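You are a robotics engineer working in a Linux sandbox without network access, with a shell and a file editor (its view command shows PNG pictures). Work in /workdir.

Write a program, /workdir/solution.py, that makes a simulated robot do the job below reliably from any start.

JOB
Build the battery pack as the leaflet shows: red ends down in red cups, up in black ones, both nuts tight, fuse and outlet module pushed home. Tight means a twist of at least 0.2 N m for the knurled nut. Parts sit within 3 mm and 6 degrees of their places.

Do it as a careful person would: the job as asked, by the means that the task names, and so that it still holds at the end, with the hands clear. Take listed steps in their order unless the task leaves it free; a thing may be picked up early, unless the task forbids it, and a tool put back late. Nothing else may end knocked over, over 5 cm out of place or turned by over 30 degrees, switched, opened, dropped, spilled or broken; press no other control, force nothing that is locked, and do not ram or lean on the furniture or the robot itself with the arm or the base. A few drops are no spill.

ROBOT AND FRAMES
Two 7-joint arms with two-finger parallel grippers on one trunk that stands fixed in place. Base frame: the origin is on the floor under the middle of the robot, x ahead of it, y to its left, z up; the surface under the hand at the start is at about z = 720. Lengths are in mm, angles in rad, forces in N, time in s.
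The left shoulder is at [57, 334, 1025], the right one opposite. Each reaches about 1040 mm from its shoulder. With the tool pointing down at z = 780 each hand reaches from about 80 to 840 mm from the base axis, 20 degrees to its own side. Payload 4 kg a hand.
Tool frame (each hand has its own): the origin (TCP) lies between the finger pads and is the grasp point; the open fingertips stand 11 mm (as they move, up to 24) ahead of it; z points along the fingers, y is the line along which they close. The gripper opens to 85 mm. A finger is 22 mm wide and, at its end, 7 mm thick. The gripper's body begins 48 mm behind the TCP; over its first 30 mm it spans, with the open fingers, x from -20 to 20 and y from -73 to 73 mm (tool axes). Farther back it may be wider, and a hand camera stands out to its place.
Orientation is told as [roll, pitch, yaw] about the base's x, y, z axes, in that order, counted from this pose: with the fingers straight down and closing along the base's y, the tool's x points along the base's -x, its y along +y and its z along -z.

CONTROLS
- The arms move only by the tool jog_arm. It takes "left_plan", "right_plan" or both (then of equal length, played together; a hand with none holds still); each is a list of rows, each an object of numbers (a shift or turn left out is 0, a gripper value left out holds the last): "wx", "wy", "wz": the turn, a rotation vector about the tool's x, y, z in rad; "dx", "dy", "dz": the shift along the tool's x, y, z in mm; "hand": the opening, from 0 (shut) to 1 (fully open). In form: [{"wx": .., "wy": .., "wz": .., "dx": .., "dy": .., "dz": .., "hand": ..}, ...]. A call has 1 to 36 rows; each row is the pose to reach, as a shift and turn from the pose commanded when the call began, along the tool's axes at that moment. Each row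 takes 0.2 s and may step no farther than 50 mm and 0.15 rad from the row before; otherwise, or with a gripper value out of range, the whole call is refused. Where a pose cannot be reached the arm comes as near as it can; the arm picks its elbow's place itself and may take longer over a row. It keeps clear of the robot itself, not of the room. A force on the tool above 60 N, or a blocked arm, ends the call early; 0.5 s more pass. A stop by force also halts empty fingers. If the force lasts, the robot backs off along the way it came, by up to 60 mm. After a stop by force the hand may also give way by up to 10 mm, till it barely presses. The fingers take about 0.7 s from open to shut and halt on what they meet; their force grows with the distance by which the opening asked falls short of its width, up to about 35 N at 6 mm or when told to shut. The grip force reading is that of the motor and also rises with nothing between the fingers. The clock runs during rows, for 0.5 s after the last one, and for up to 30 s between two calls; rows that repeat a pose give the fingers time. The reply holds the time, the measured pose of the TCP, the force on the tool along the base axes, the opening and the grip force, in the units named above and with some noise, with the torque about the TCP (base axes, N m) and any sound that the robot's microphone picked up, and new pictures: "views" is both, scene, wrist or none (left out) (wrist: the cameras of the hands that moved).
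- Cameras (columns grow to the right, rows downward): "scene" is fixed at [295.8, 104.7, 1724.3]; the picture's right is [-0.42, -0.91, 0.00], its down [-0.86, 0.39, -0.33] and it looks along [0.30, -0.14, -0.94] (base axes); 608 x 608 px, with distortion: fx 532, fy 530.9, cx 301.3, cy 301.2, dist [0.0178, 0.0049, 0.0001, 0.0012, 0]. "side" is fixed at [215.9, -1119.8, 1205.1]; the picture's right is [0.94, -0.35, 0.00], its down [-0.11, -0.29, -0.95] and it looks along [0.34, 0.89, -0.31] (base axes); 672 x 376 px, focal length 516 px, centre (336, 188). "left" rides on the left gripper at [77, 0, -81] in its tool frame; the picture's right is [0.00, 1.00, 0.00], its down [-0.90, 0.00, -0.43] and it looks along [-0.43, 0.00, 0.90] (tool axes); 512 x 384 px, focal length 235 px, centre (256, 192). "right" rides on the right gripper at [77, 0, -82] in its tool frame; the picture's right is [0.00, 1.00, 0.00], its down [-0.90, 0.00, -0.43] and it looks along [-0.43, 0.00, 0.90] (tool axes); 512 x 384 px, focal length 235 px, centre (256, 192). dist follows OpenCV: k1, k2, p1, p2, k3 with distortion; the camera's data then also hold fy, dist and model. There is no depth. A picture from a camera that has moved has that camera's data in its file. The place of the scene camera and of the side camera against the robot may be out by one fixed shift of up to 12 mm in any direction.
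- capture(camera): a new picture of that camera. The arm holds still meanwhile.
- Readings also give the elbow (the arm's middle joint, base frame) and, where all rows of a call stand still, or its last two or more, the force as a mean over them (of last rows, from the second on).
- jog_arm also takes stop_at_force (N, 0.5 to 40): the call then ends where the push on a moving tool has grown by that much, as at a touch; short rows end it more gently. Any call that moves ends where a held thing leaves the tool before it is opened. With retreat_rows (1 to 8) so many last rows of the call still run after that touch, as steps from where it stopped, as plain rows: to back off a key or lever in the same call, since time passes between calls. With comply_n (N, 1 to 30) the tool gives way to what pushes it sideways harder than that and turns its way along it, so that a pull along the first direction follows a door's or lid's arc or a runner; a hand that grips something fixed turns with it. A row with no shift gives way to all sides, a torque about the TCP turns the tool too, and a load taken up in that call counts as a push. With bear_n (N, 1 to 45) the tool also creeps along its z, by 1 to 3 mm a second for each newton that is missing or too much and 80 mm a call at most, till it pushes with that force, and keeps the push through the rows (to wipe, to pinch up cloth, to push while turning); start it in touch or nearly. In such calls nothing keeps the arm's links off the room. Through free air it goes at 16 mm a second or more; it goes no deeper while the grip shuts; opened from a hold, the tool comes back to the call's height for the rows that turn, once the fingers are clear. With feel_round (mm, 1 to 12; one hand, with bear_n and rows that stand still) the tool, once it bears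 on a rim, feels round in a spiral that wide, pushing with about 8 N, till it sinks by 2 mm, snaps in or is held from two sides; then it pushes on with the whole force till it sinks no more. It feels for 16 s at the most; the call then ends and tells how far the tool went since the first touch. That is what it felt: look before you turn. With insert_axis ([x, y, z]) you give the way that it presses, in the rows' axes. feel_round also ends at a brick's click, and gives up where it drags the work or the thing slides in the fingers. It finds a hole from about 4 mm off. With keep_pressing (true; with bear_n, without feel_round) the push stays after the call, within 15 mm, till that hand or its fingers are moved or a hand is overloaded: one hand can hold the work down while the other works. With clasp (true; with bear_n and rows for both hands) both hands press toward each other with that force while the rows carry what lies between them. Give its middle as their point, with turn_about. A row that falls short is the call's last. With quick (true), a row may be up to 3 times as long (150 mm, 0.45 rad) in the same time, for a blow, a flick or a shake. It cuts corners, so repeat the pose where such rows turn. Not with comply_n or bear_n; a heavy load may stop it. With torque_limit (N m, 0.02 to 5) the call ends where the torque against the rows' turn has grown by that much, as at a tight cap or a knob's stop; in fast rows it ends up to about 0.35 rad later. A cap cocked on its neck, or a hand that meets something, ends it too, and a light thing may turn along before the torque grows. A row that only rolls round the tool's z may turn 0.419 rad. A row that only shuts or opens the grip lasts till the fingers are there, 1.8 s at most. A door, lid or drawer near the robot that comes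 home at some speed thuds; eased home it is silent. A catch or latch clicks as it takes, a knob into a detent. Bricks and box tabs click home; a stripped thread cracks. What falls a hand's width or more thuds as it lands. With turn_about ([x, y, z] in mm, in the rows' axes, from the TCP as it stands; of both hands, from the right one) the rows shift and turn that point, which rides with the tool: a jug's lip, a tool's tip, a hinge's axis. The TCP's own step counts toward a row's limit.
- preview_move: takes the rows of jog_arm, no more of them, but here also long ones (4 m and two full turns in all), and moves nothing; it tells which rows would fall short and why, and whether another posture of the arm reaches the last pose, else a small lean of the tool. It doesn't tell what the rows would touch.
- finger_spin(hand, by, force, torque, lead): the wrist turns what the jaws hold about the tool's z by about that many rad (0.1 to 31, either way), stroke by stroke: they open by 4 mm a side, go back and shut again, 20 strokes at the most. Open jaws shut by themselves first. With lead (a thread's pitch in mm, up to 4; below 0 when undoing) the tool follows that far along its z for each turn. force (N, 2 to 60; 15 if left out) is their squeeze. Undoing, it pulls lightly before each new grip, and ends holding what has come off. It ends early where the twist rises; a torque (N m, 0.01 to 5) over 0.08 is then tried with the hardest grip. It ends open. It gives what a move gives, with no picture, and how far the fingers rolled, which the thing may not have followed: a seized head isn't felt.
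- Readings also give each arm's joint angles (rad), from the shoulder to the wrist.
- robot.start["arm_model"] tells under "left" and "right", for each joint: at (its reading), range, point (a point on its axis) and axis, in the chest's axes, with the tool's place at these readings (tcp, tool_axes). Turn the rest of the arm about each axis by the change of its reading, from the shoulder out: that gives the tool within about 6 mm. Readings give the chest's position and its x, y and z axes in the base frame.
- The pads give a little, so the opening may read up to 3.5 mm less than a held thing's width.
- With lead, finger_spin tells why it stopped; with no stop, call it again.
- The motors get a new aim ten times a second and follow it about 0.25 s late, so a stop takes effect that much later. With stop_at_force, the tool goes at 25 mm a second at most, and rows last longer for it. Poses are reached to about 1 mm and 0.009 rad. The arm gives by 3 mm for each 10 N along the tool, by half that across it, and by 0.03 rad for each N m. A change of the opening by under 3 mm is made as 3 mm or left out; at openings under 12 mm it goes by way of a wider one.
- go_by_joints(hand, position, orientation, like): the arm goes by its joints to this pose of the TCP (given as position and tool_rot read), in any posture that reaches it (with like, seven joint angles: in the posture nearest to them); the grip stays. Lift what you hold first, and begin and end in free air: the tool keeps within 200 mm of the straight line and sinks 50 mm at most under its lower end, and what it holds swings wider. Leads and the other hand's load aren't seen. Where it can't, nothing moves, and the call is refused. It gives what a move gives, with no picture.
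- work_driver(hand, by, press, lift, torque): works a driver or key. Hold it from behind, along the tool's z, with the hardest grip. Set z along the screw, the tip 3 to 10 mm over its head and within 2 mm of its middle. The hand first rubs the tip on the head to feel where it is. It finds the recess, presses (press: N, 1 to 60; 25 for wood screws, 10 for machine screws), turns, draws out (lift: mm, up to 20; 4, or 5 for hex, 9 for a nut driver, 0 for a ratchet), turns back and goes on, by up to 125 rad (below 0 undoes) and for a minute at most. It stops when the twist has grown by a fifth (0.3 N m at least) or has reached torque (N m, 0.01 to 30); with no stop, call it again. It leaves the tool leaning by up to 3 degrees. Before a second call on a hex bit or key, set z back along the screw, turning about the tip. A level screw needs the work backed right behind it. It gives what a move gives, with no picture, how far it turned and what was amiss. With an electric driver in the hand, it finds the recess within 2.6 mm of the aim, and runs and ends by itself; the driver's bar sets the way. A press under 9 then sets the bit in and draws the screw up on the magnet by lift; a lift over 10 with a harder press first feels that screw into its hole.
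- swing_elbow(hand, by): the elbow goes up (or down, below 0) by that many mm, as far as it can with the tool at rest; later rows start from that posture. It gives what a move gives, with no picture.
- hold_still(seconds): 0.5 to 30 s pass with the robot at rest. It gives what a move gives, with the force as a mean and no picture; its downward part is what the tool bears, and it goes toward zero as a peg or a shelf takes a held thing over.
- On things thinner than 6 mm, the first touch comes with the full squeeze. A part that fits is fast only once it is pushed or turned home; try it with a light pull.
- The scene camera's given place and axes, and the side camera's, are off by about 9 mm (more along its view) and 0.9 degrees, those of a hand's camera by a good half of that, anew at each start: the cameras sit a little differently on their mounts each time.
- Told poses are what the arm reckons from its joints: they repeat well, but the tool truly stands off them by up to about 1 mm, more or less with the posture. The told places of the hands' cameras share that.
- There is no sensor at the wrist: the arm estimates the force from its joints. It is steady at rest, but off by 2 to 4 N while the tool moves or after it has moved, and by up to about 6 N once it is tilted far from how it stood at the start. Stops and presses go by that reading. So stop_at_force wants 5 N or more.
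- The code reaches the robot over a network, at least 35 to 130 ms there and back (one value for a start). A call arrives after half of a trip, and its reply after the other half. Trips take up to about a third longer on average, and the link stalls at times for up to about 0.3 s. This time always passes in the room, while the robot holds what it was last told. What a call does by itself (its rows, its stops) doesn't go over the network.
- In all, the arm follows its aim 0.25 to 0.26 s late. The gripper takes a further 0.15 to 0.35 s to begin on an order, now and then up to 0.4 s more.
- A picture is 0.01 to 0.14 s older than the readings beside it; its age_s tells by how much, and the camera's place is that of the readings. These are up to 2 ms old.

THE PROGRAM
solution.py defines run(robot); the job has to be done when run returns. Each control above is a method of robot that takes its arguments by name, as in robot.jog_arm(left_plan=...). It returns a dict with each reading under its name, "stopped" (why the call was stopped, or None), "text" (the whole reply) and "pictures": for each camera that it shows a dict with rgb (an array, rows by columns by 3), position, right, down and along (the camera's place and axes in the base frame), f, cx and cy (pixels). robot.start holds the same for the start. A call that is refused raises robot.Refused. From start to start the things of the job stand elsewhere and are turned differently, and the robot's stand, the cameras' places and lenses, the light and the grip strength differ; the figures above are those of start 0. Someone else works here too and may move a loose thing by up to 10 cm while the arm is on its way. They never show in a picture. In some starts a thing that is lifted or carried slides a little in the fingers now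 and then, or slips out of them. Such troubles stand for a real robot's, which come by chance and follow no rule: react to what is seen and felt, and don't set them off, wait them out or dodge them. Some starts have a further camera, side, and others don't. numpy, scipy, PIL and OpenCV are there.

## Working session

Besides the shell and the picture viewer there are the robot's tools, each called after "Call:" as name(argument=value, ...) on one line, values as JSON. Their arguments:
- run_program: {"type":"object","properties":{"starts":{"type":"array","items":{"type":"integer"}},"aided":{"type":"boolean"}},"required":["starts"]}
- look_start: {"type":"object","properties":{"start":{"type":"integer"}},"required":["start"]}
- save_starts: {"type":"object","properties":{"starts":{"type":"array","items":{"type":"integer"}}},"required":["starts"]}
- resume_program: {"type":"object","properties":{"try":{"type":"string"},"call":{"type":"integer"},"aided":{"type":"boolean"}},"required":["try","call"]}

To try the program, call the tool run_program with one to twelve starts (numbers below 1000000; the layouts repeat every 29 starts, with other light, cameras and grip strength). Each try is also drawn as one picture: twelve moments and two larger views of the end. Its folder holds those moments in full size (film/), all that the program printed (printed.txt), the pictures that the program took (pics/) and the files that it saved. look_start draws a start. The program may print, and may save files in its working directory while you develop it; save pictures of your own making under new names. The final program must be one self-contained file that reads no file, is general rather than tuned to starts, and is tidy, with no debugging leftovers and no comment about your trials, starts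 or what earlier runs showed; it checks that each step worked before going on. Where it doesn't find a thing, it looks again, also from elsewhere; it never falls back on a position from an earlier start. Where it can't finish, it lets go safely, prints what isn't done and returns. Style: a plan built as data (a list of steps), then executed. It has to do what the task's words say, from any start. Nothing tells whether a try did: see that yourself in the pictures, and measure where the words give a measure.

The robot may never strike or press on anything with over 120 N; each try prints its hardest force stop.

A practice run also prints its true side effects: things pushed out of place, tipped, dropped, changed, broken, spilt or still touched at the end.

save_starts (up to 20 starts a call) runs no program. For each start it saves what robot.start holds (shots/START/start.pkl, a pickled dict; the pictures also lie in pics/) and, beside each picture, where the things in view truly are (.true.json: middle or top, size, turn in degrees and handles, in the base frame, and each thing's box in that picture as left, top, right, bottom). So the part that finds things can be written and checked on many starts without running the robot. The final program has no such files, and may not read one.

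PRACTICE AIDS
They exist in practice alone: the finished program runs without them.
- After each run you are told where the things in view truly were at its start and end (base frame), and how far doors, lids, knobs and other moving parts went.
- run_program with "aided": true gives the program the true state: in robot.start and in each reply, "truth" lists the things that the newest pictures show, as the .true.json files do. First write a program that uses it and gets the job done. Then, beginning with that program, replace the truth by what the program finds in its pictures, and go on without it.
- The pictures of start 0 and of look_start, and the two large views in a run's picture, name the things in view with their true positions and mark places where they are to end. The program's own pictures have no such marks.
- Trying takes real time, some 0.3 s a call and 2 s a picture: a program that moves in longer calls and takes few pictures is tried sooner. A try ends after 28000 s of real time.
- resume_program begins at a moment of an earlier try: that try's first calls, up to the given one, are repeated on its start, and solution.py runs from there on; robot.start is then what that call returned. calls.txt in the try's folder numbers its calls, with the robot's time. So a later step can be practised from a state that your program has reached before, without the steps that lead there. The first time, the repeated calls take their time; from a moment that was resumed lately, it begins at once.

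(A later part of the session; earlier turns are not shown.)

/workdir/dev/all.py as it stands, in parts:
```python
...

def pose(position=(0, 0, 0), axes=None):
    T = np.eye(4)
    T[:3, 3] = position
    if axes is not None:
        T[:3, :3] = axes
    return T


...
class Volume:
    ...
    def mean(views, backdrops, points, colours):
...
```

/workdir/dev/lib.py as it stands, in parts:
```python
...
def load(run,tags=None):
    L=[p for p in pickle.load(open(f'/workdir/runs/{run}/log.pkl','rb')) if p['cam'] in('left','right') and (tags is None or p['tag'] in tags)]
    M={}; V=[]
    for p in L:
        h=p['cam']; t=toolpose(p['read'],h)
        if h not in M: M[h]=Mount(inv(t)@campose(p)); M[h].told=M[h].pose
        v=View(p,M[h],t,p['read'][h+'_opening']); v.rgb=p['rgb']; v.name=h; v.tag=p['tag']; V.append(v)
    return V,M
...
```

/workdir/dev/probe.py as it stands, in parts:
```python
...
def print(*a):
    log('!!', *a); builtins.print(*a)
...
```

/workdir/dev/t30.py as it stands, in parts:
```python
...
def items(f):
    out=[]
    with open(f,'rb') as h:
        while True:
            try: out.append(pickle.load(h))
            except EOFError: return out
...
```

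Call:
run_program(starts=[114], aided=true)

```text
start 114: the program ran to its end; ended at 262 s after 137 calls; force stops 0; side effects: none; picture: runs/031_start114/film.png
truly, at the start (base frame, mm): lithium cell middle [548.0, 187.0, 764.0], turned 134.0 degrees; lithium cell middle [620.0, 209.0, 764.0], turned 71.0 degrees; lithium cell middle [756.0, 115.0, 764.0], turned -35.0 degrees; lithium cell middle [797.0, -112.0, 764.0], turned 49.0 degrees; lithium cell middle [742.0, 169.0, 764.0], turned 108.0 degrees; lithium cell middle [693.0, 183.0, 764.0], turned -177.0 degrees; lithium cell middle [600.0, 255.0, 764.0], turned 18.0 degrees; lithium cell middle [604.0, -206.0, 764.0], turned 18.0 degrees; spacer sleeve middle [620.0, 112.0, 760.0], turned 100.0 degrees; spacer sleeve middle [670.0, 217.0, 760.0], turned -61.0 degrees; cell holder middle [550.0, -10.0, 750.0], turned -90.0 degrees; red link middle [779.0, -292.0, 737.0], turned 57.0 degrees; blue link middle [770.0, -370.0, 737.0], turned -90.0 degrees; black link middle [594.0, -363.0, 737.0], turned -8.0 degrees; protection board middle [670.0, -400.0, 752.0], turned -90.0 degrees; knurled nut middle [550.0, -170.0, 739.0], turned -90.0 degrees
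truly, at the end (base frame, mm): lithium cell middle [548.0, 187.0, 764.0], turned 134.0 degrees; lithium cell middle [620.0, 209.0, 764.0], turned 71.0 degrees; lithium cell middle [756.0, 115.0, 764.0], turned -35.0 degrees; lithium cell middle [702.0, -99.0, 773.0], turned 64.0 degrees; lithium cell middle [742.0, 169.0, 764.0], turned 108.0 degrees; lithium cell middle [693.0, 183.0, 764.0], turned -177.0 degrees; lithium cell middle [600.0, 255.0, 764.0], turned 18.0 degrees; lithium cell middle [738.0, -100.0, 773.0], turned 94.0 degrees; spacer sleeve middle [620.0, 112.0, 760.0], turned 100.0 degrees; spacer sleeve middle [670.0, 217.0, 760.0], turned -61.0 degrees; cell holder middle [550.0, -10.0, 750.0], turned -90.0 degrees; red link middle [779.0, -292.0, 737.0], turned 57.0 degrees; blue link middle [770.0, -370.0, 737.0], turned -90.0 degrees; black link middle [594.0, -363.0, 737.0], turned -8.0 degrees; protection board middle [670.0, -400.0, 752.0], turned -90.0 degrees; knurled nut middle [550.0, -170.0, 739.0], turned -90.0 degrees
base hidden in 12 views
base hidden in 24 views
cell 1, red end up: the base was not found
base hidden in 12 views
cell 1, red end up True [] 419
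cell 2, red end up True [] 460
```

```bash
cd /workdir; cp dev/bak/solution_final.py solution.py; tail -5 solution.py; python - <<'E'
import glob,cv2,numpy as np
S=[102,103,104,105,106,107,109,110,111,112,113]
tiles=[]
for s in S:
    im=cv2.imread(f'runs/027_start{s}/film.png')[600:1000,120:520].copy(); cv2.putText(im,str(s),(5,390),0,0.9,(0,255,255),2); tiles.append(im)
tiles.append(0*tiles[0])
cv2.imwrite('/tmp/ends2.png',np.vstack([np.hstack(tiles[i:i+4]) for i in (0,4,8)]))
E
```

```text
    for index, step in enumerate(PLAN):
        if not builder.carry_out(step):
            print("Not done:", "; ".join(step.name for step in PLAN[index:]))
            break
    builder.stand_clear()
```

View /tmp/ends2.png

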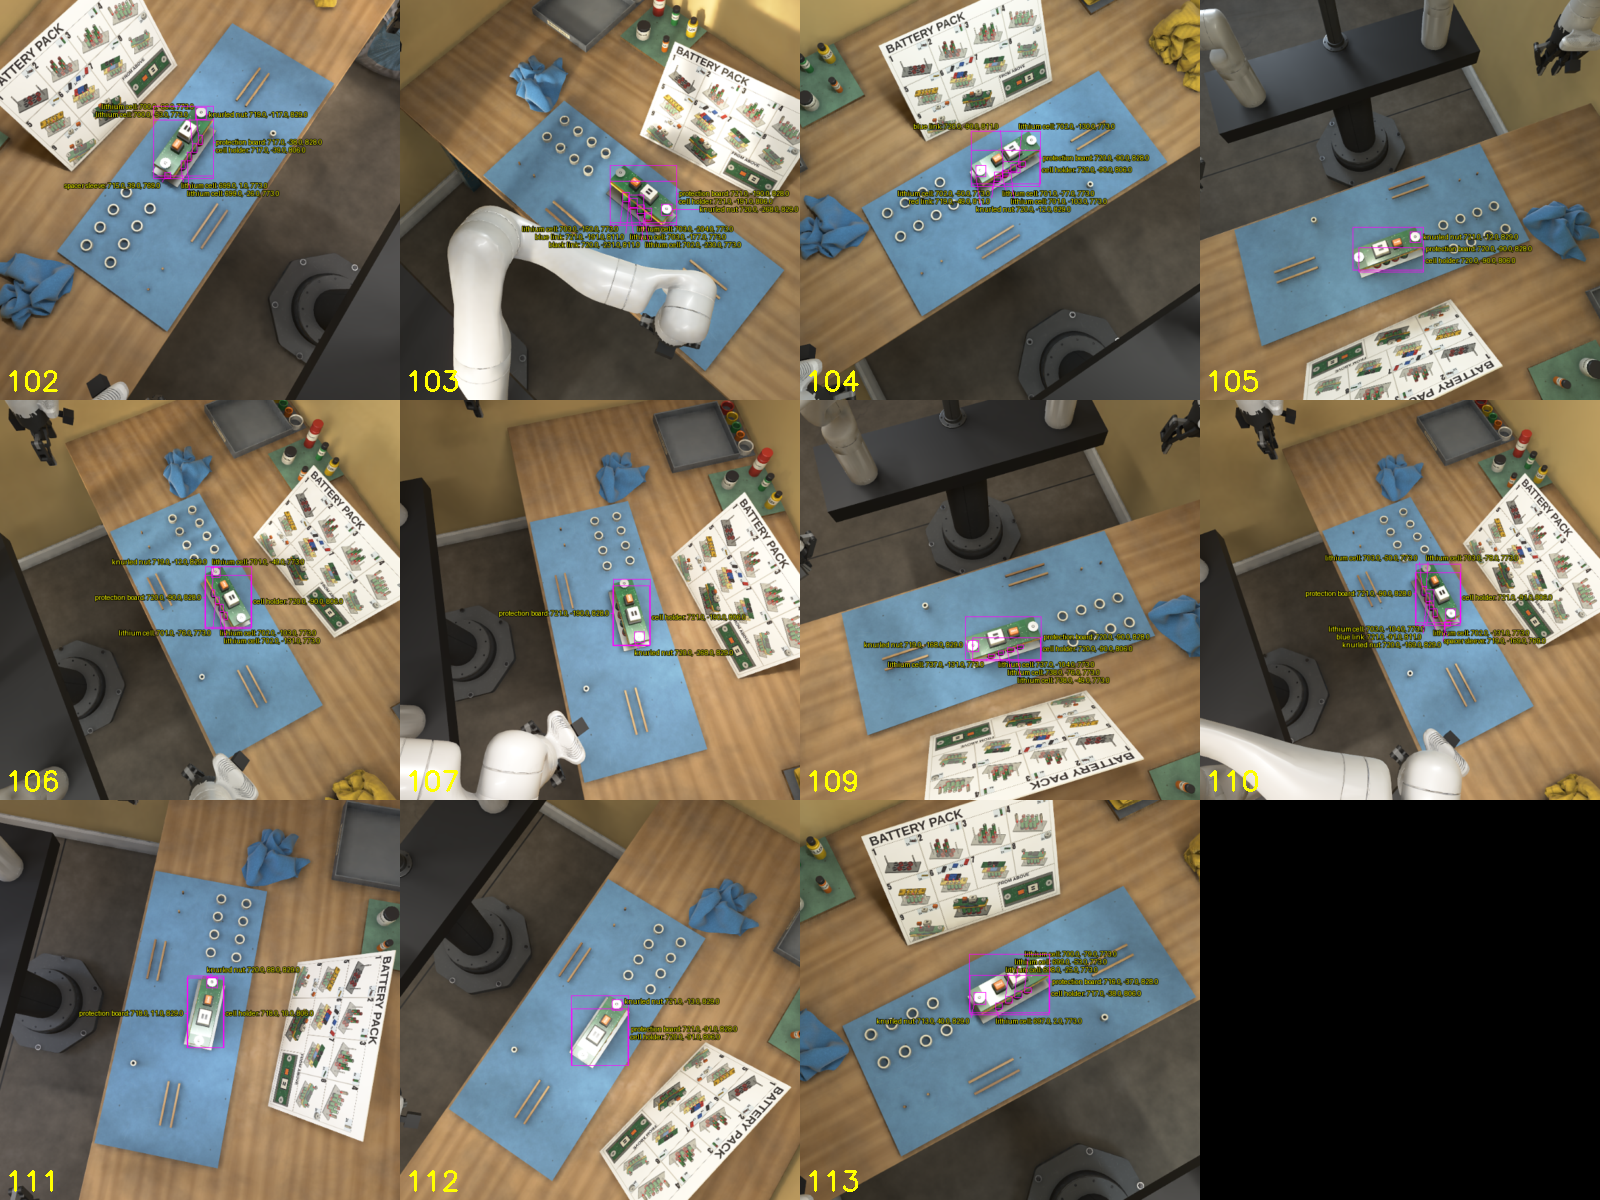

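```bash
cd /workdir; grep -n "^CUPS" -A3 src/20_shapes.py; python - <<'E'
import glob,cv2,numpy as np,json
S={102:-40,103:-190,104:-90,105:-90,106:-90,107:-190,109:-90,110:-90,111:10,112:-90,113:-40}
tiles=[]
for s,y0 in S.items():
    fs=sorted((f for f in glob.glob(f'runs/027_start{s}/pics/*.png') if not f.split('/')[-1].startswith('000')),key=lambda f:int(f.split('/')[-1].split('_')[0]))
    best=None
    for f in fs[12:]:
        p=json.load(open(f[:-3]+'json')); R=np.c_[p['right'],p['down'],p['along']]
        P=np.array([[720+dx,y0+dy,805] for dx in(-18,18) for dy in(-40.5,-13.5,13.5,40.5)])
        L=(P-p['position'])@R
        if (L[:,2]<30).any() or L[:,2].max()>300: continue
        u=L[:,:2]/L[:,2:]*p['f']+[p['cx'],p['cy']]
        if u.min()<10 or u[:,0].max()>500 or u[:,1].max()>250: continue
        im=cv2.imread(f); hsv=cv2.cvtColor(im,cv2.COLOR_BGR2HSV)
        m=np.zeros(im.shape[:2],np.uint8); cv2.fillConvexPoly(m,cv2.convexHull(u.astype(np.int32)),1)
        yel=((hsv[...,0]>18)&(hsv[...,0]<32)&(hsv[...,1]>130)&(hsv[...,2]>110))[m>0].mean()
        if yel>0.22: break
        if yel<0.02: best=(im,u,f)
    im,u,f=best; c=u.mean(0); r=max(np.ptp(u,axis=0).max()*0.5+45,70)
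    M=np.array([[200/r,0,200-c[0]*200/r],[0,200/r,200-c[1]*200/r]]); t=cv2.warpAffine(im,M,(400,400),flags=cv2.INTER_CUBIC)
    cv2.putText(t,f"{s} {f.split('/')[-1]}",(5,25),0,0.7,(0,255,255),2); tiles.append(t)
tiles.append(0*tiles[0])
cv2.imwrite('/tmp/pol.png',np.vstack([np.hstack(tiles[i:i+4]) for i in (0,4,8)]))
E
```

```text
85:CUPS = [(x, y, colour) for y, colour in ((40.5, "black"), (13.5, "red"), (-13.5, "black"), (-40.5, "red"))
86-        for x in (18, -18)]
87-RODS = (78, -78)
88-BOARD_TOP, ROD_TOP = 90.0, 104.5
```

View /tmp/pol.png

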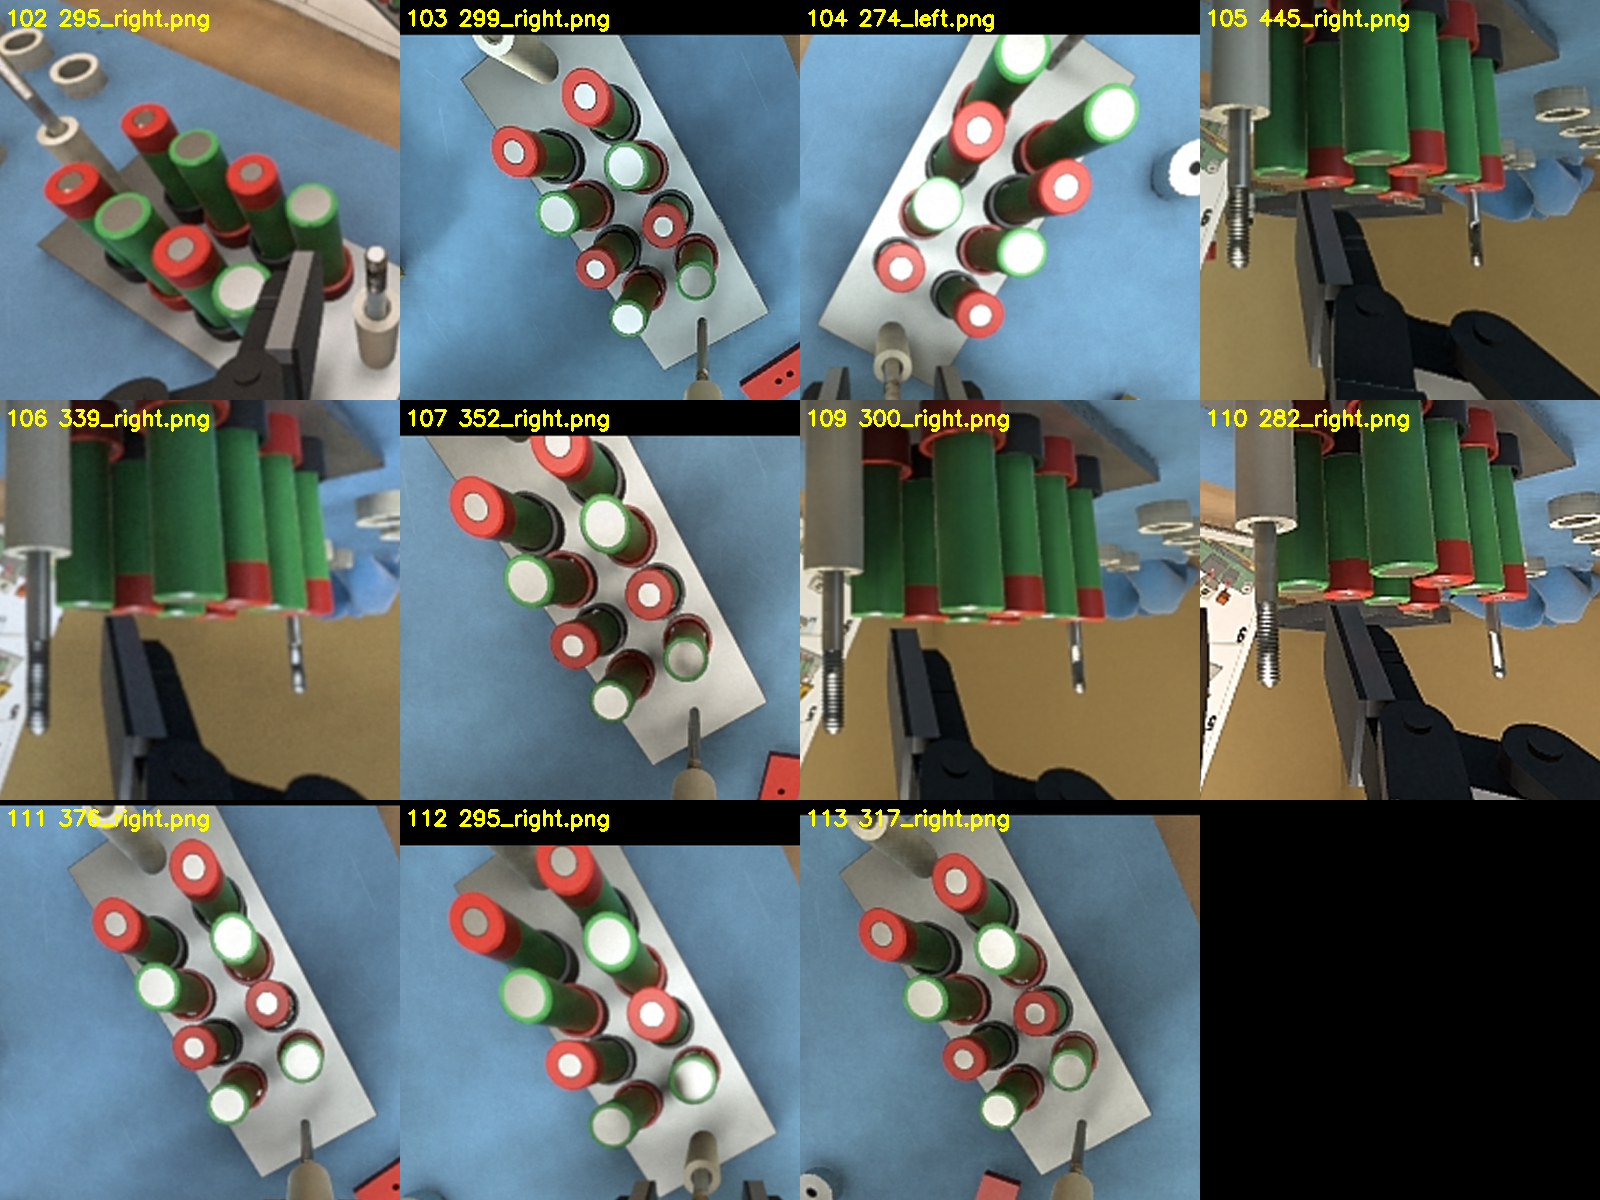

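```bash
cd /workdir; python dev/build.py; cmp solution.py dev/bak/solution_final.py && echo final; python -c "import solution; print(len(solution.PLAN),'steps')"; grep -c "truth\|pickle\|open(\|whole_run" solution.py; diff dev/bak/solution_027.py solution.py
```

```text
final
19 steps
0
1171a1172,1174
>             if not self.first_views:
>                 # Patches of a large part that was overlooked can pass for small parts, which would then stand in its way.
>                 self.things = [thing for thing in self.things if thing in self.pack or thing.shape in LARGE_PARTS]
2008a2012,2014
>             self.scene = Scene()
>             for arm in self.body.arms:
>                 arm.mount = Mount(arm.told_mount)
```

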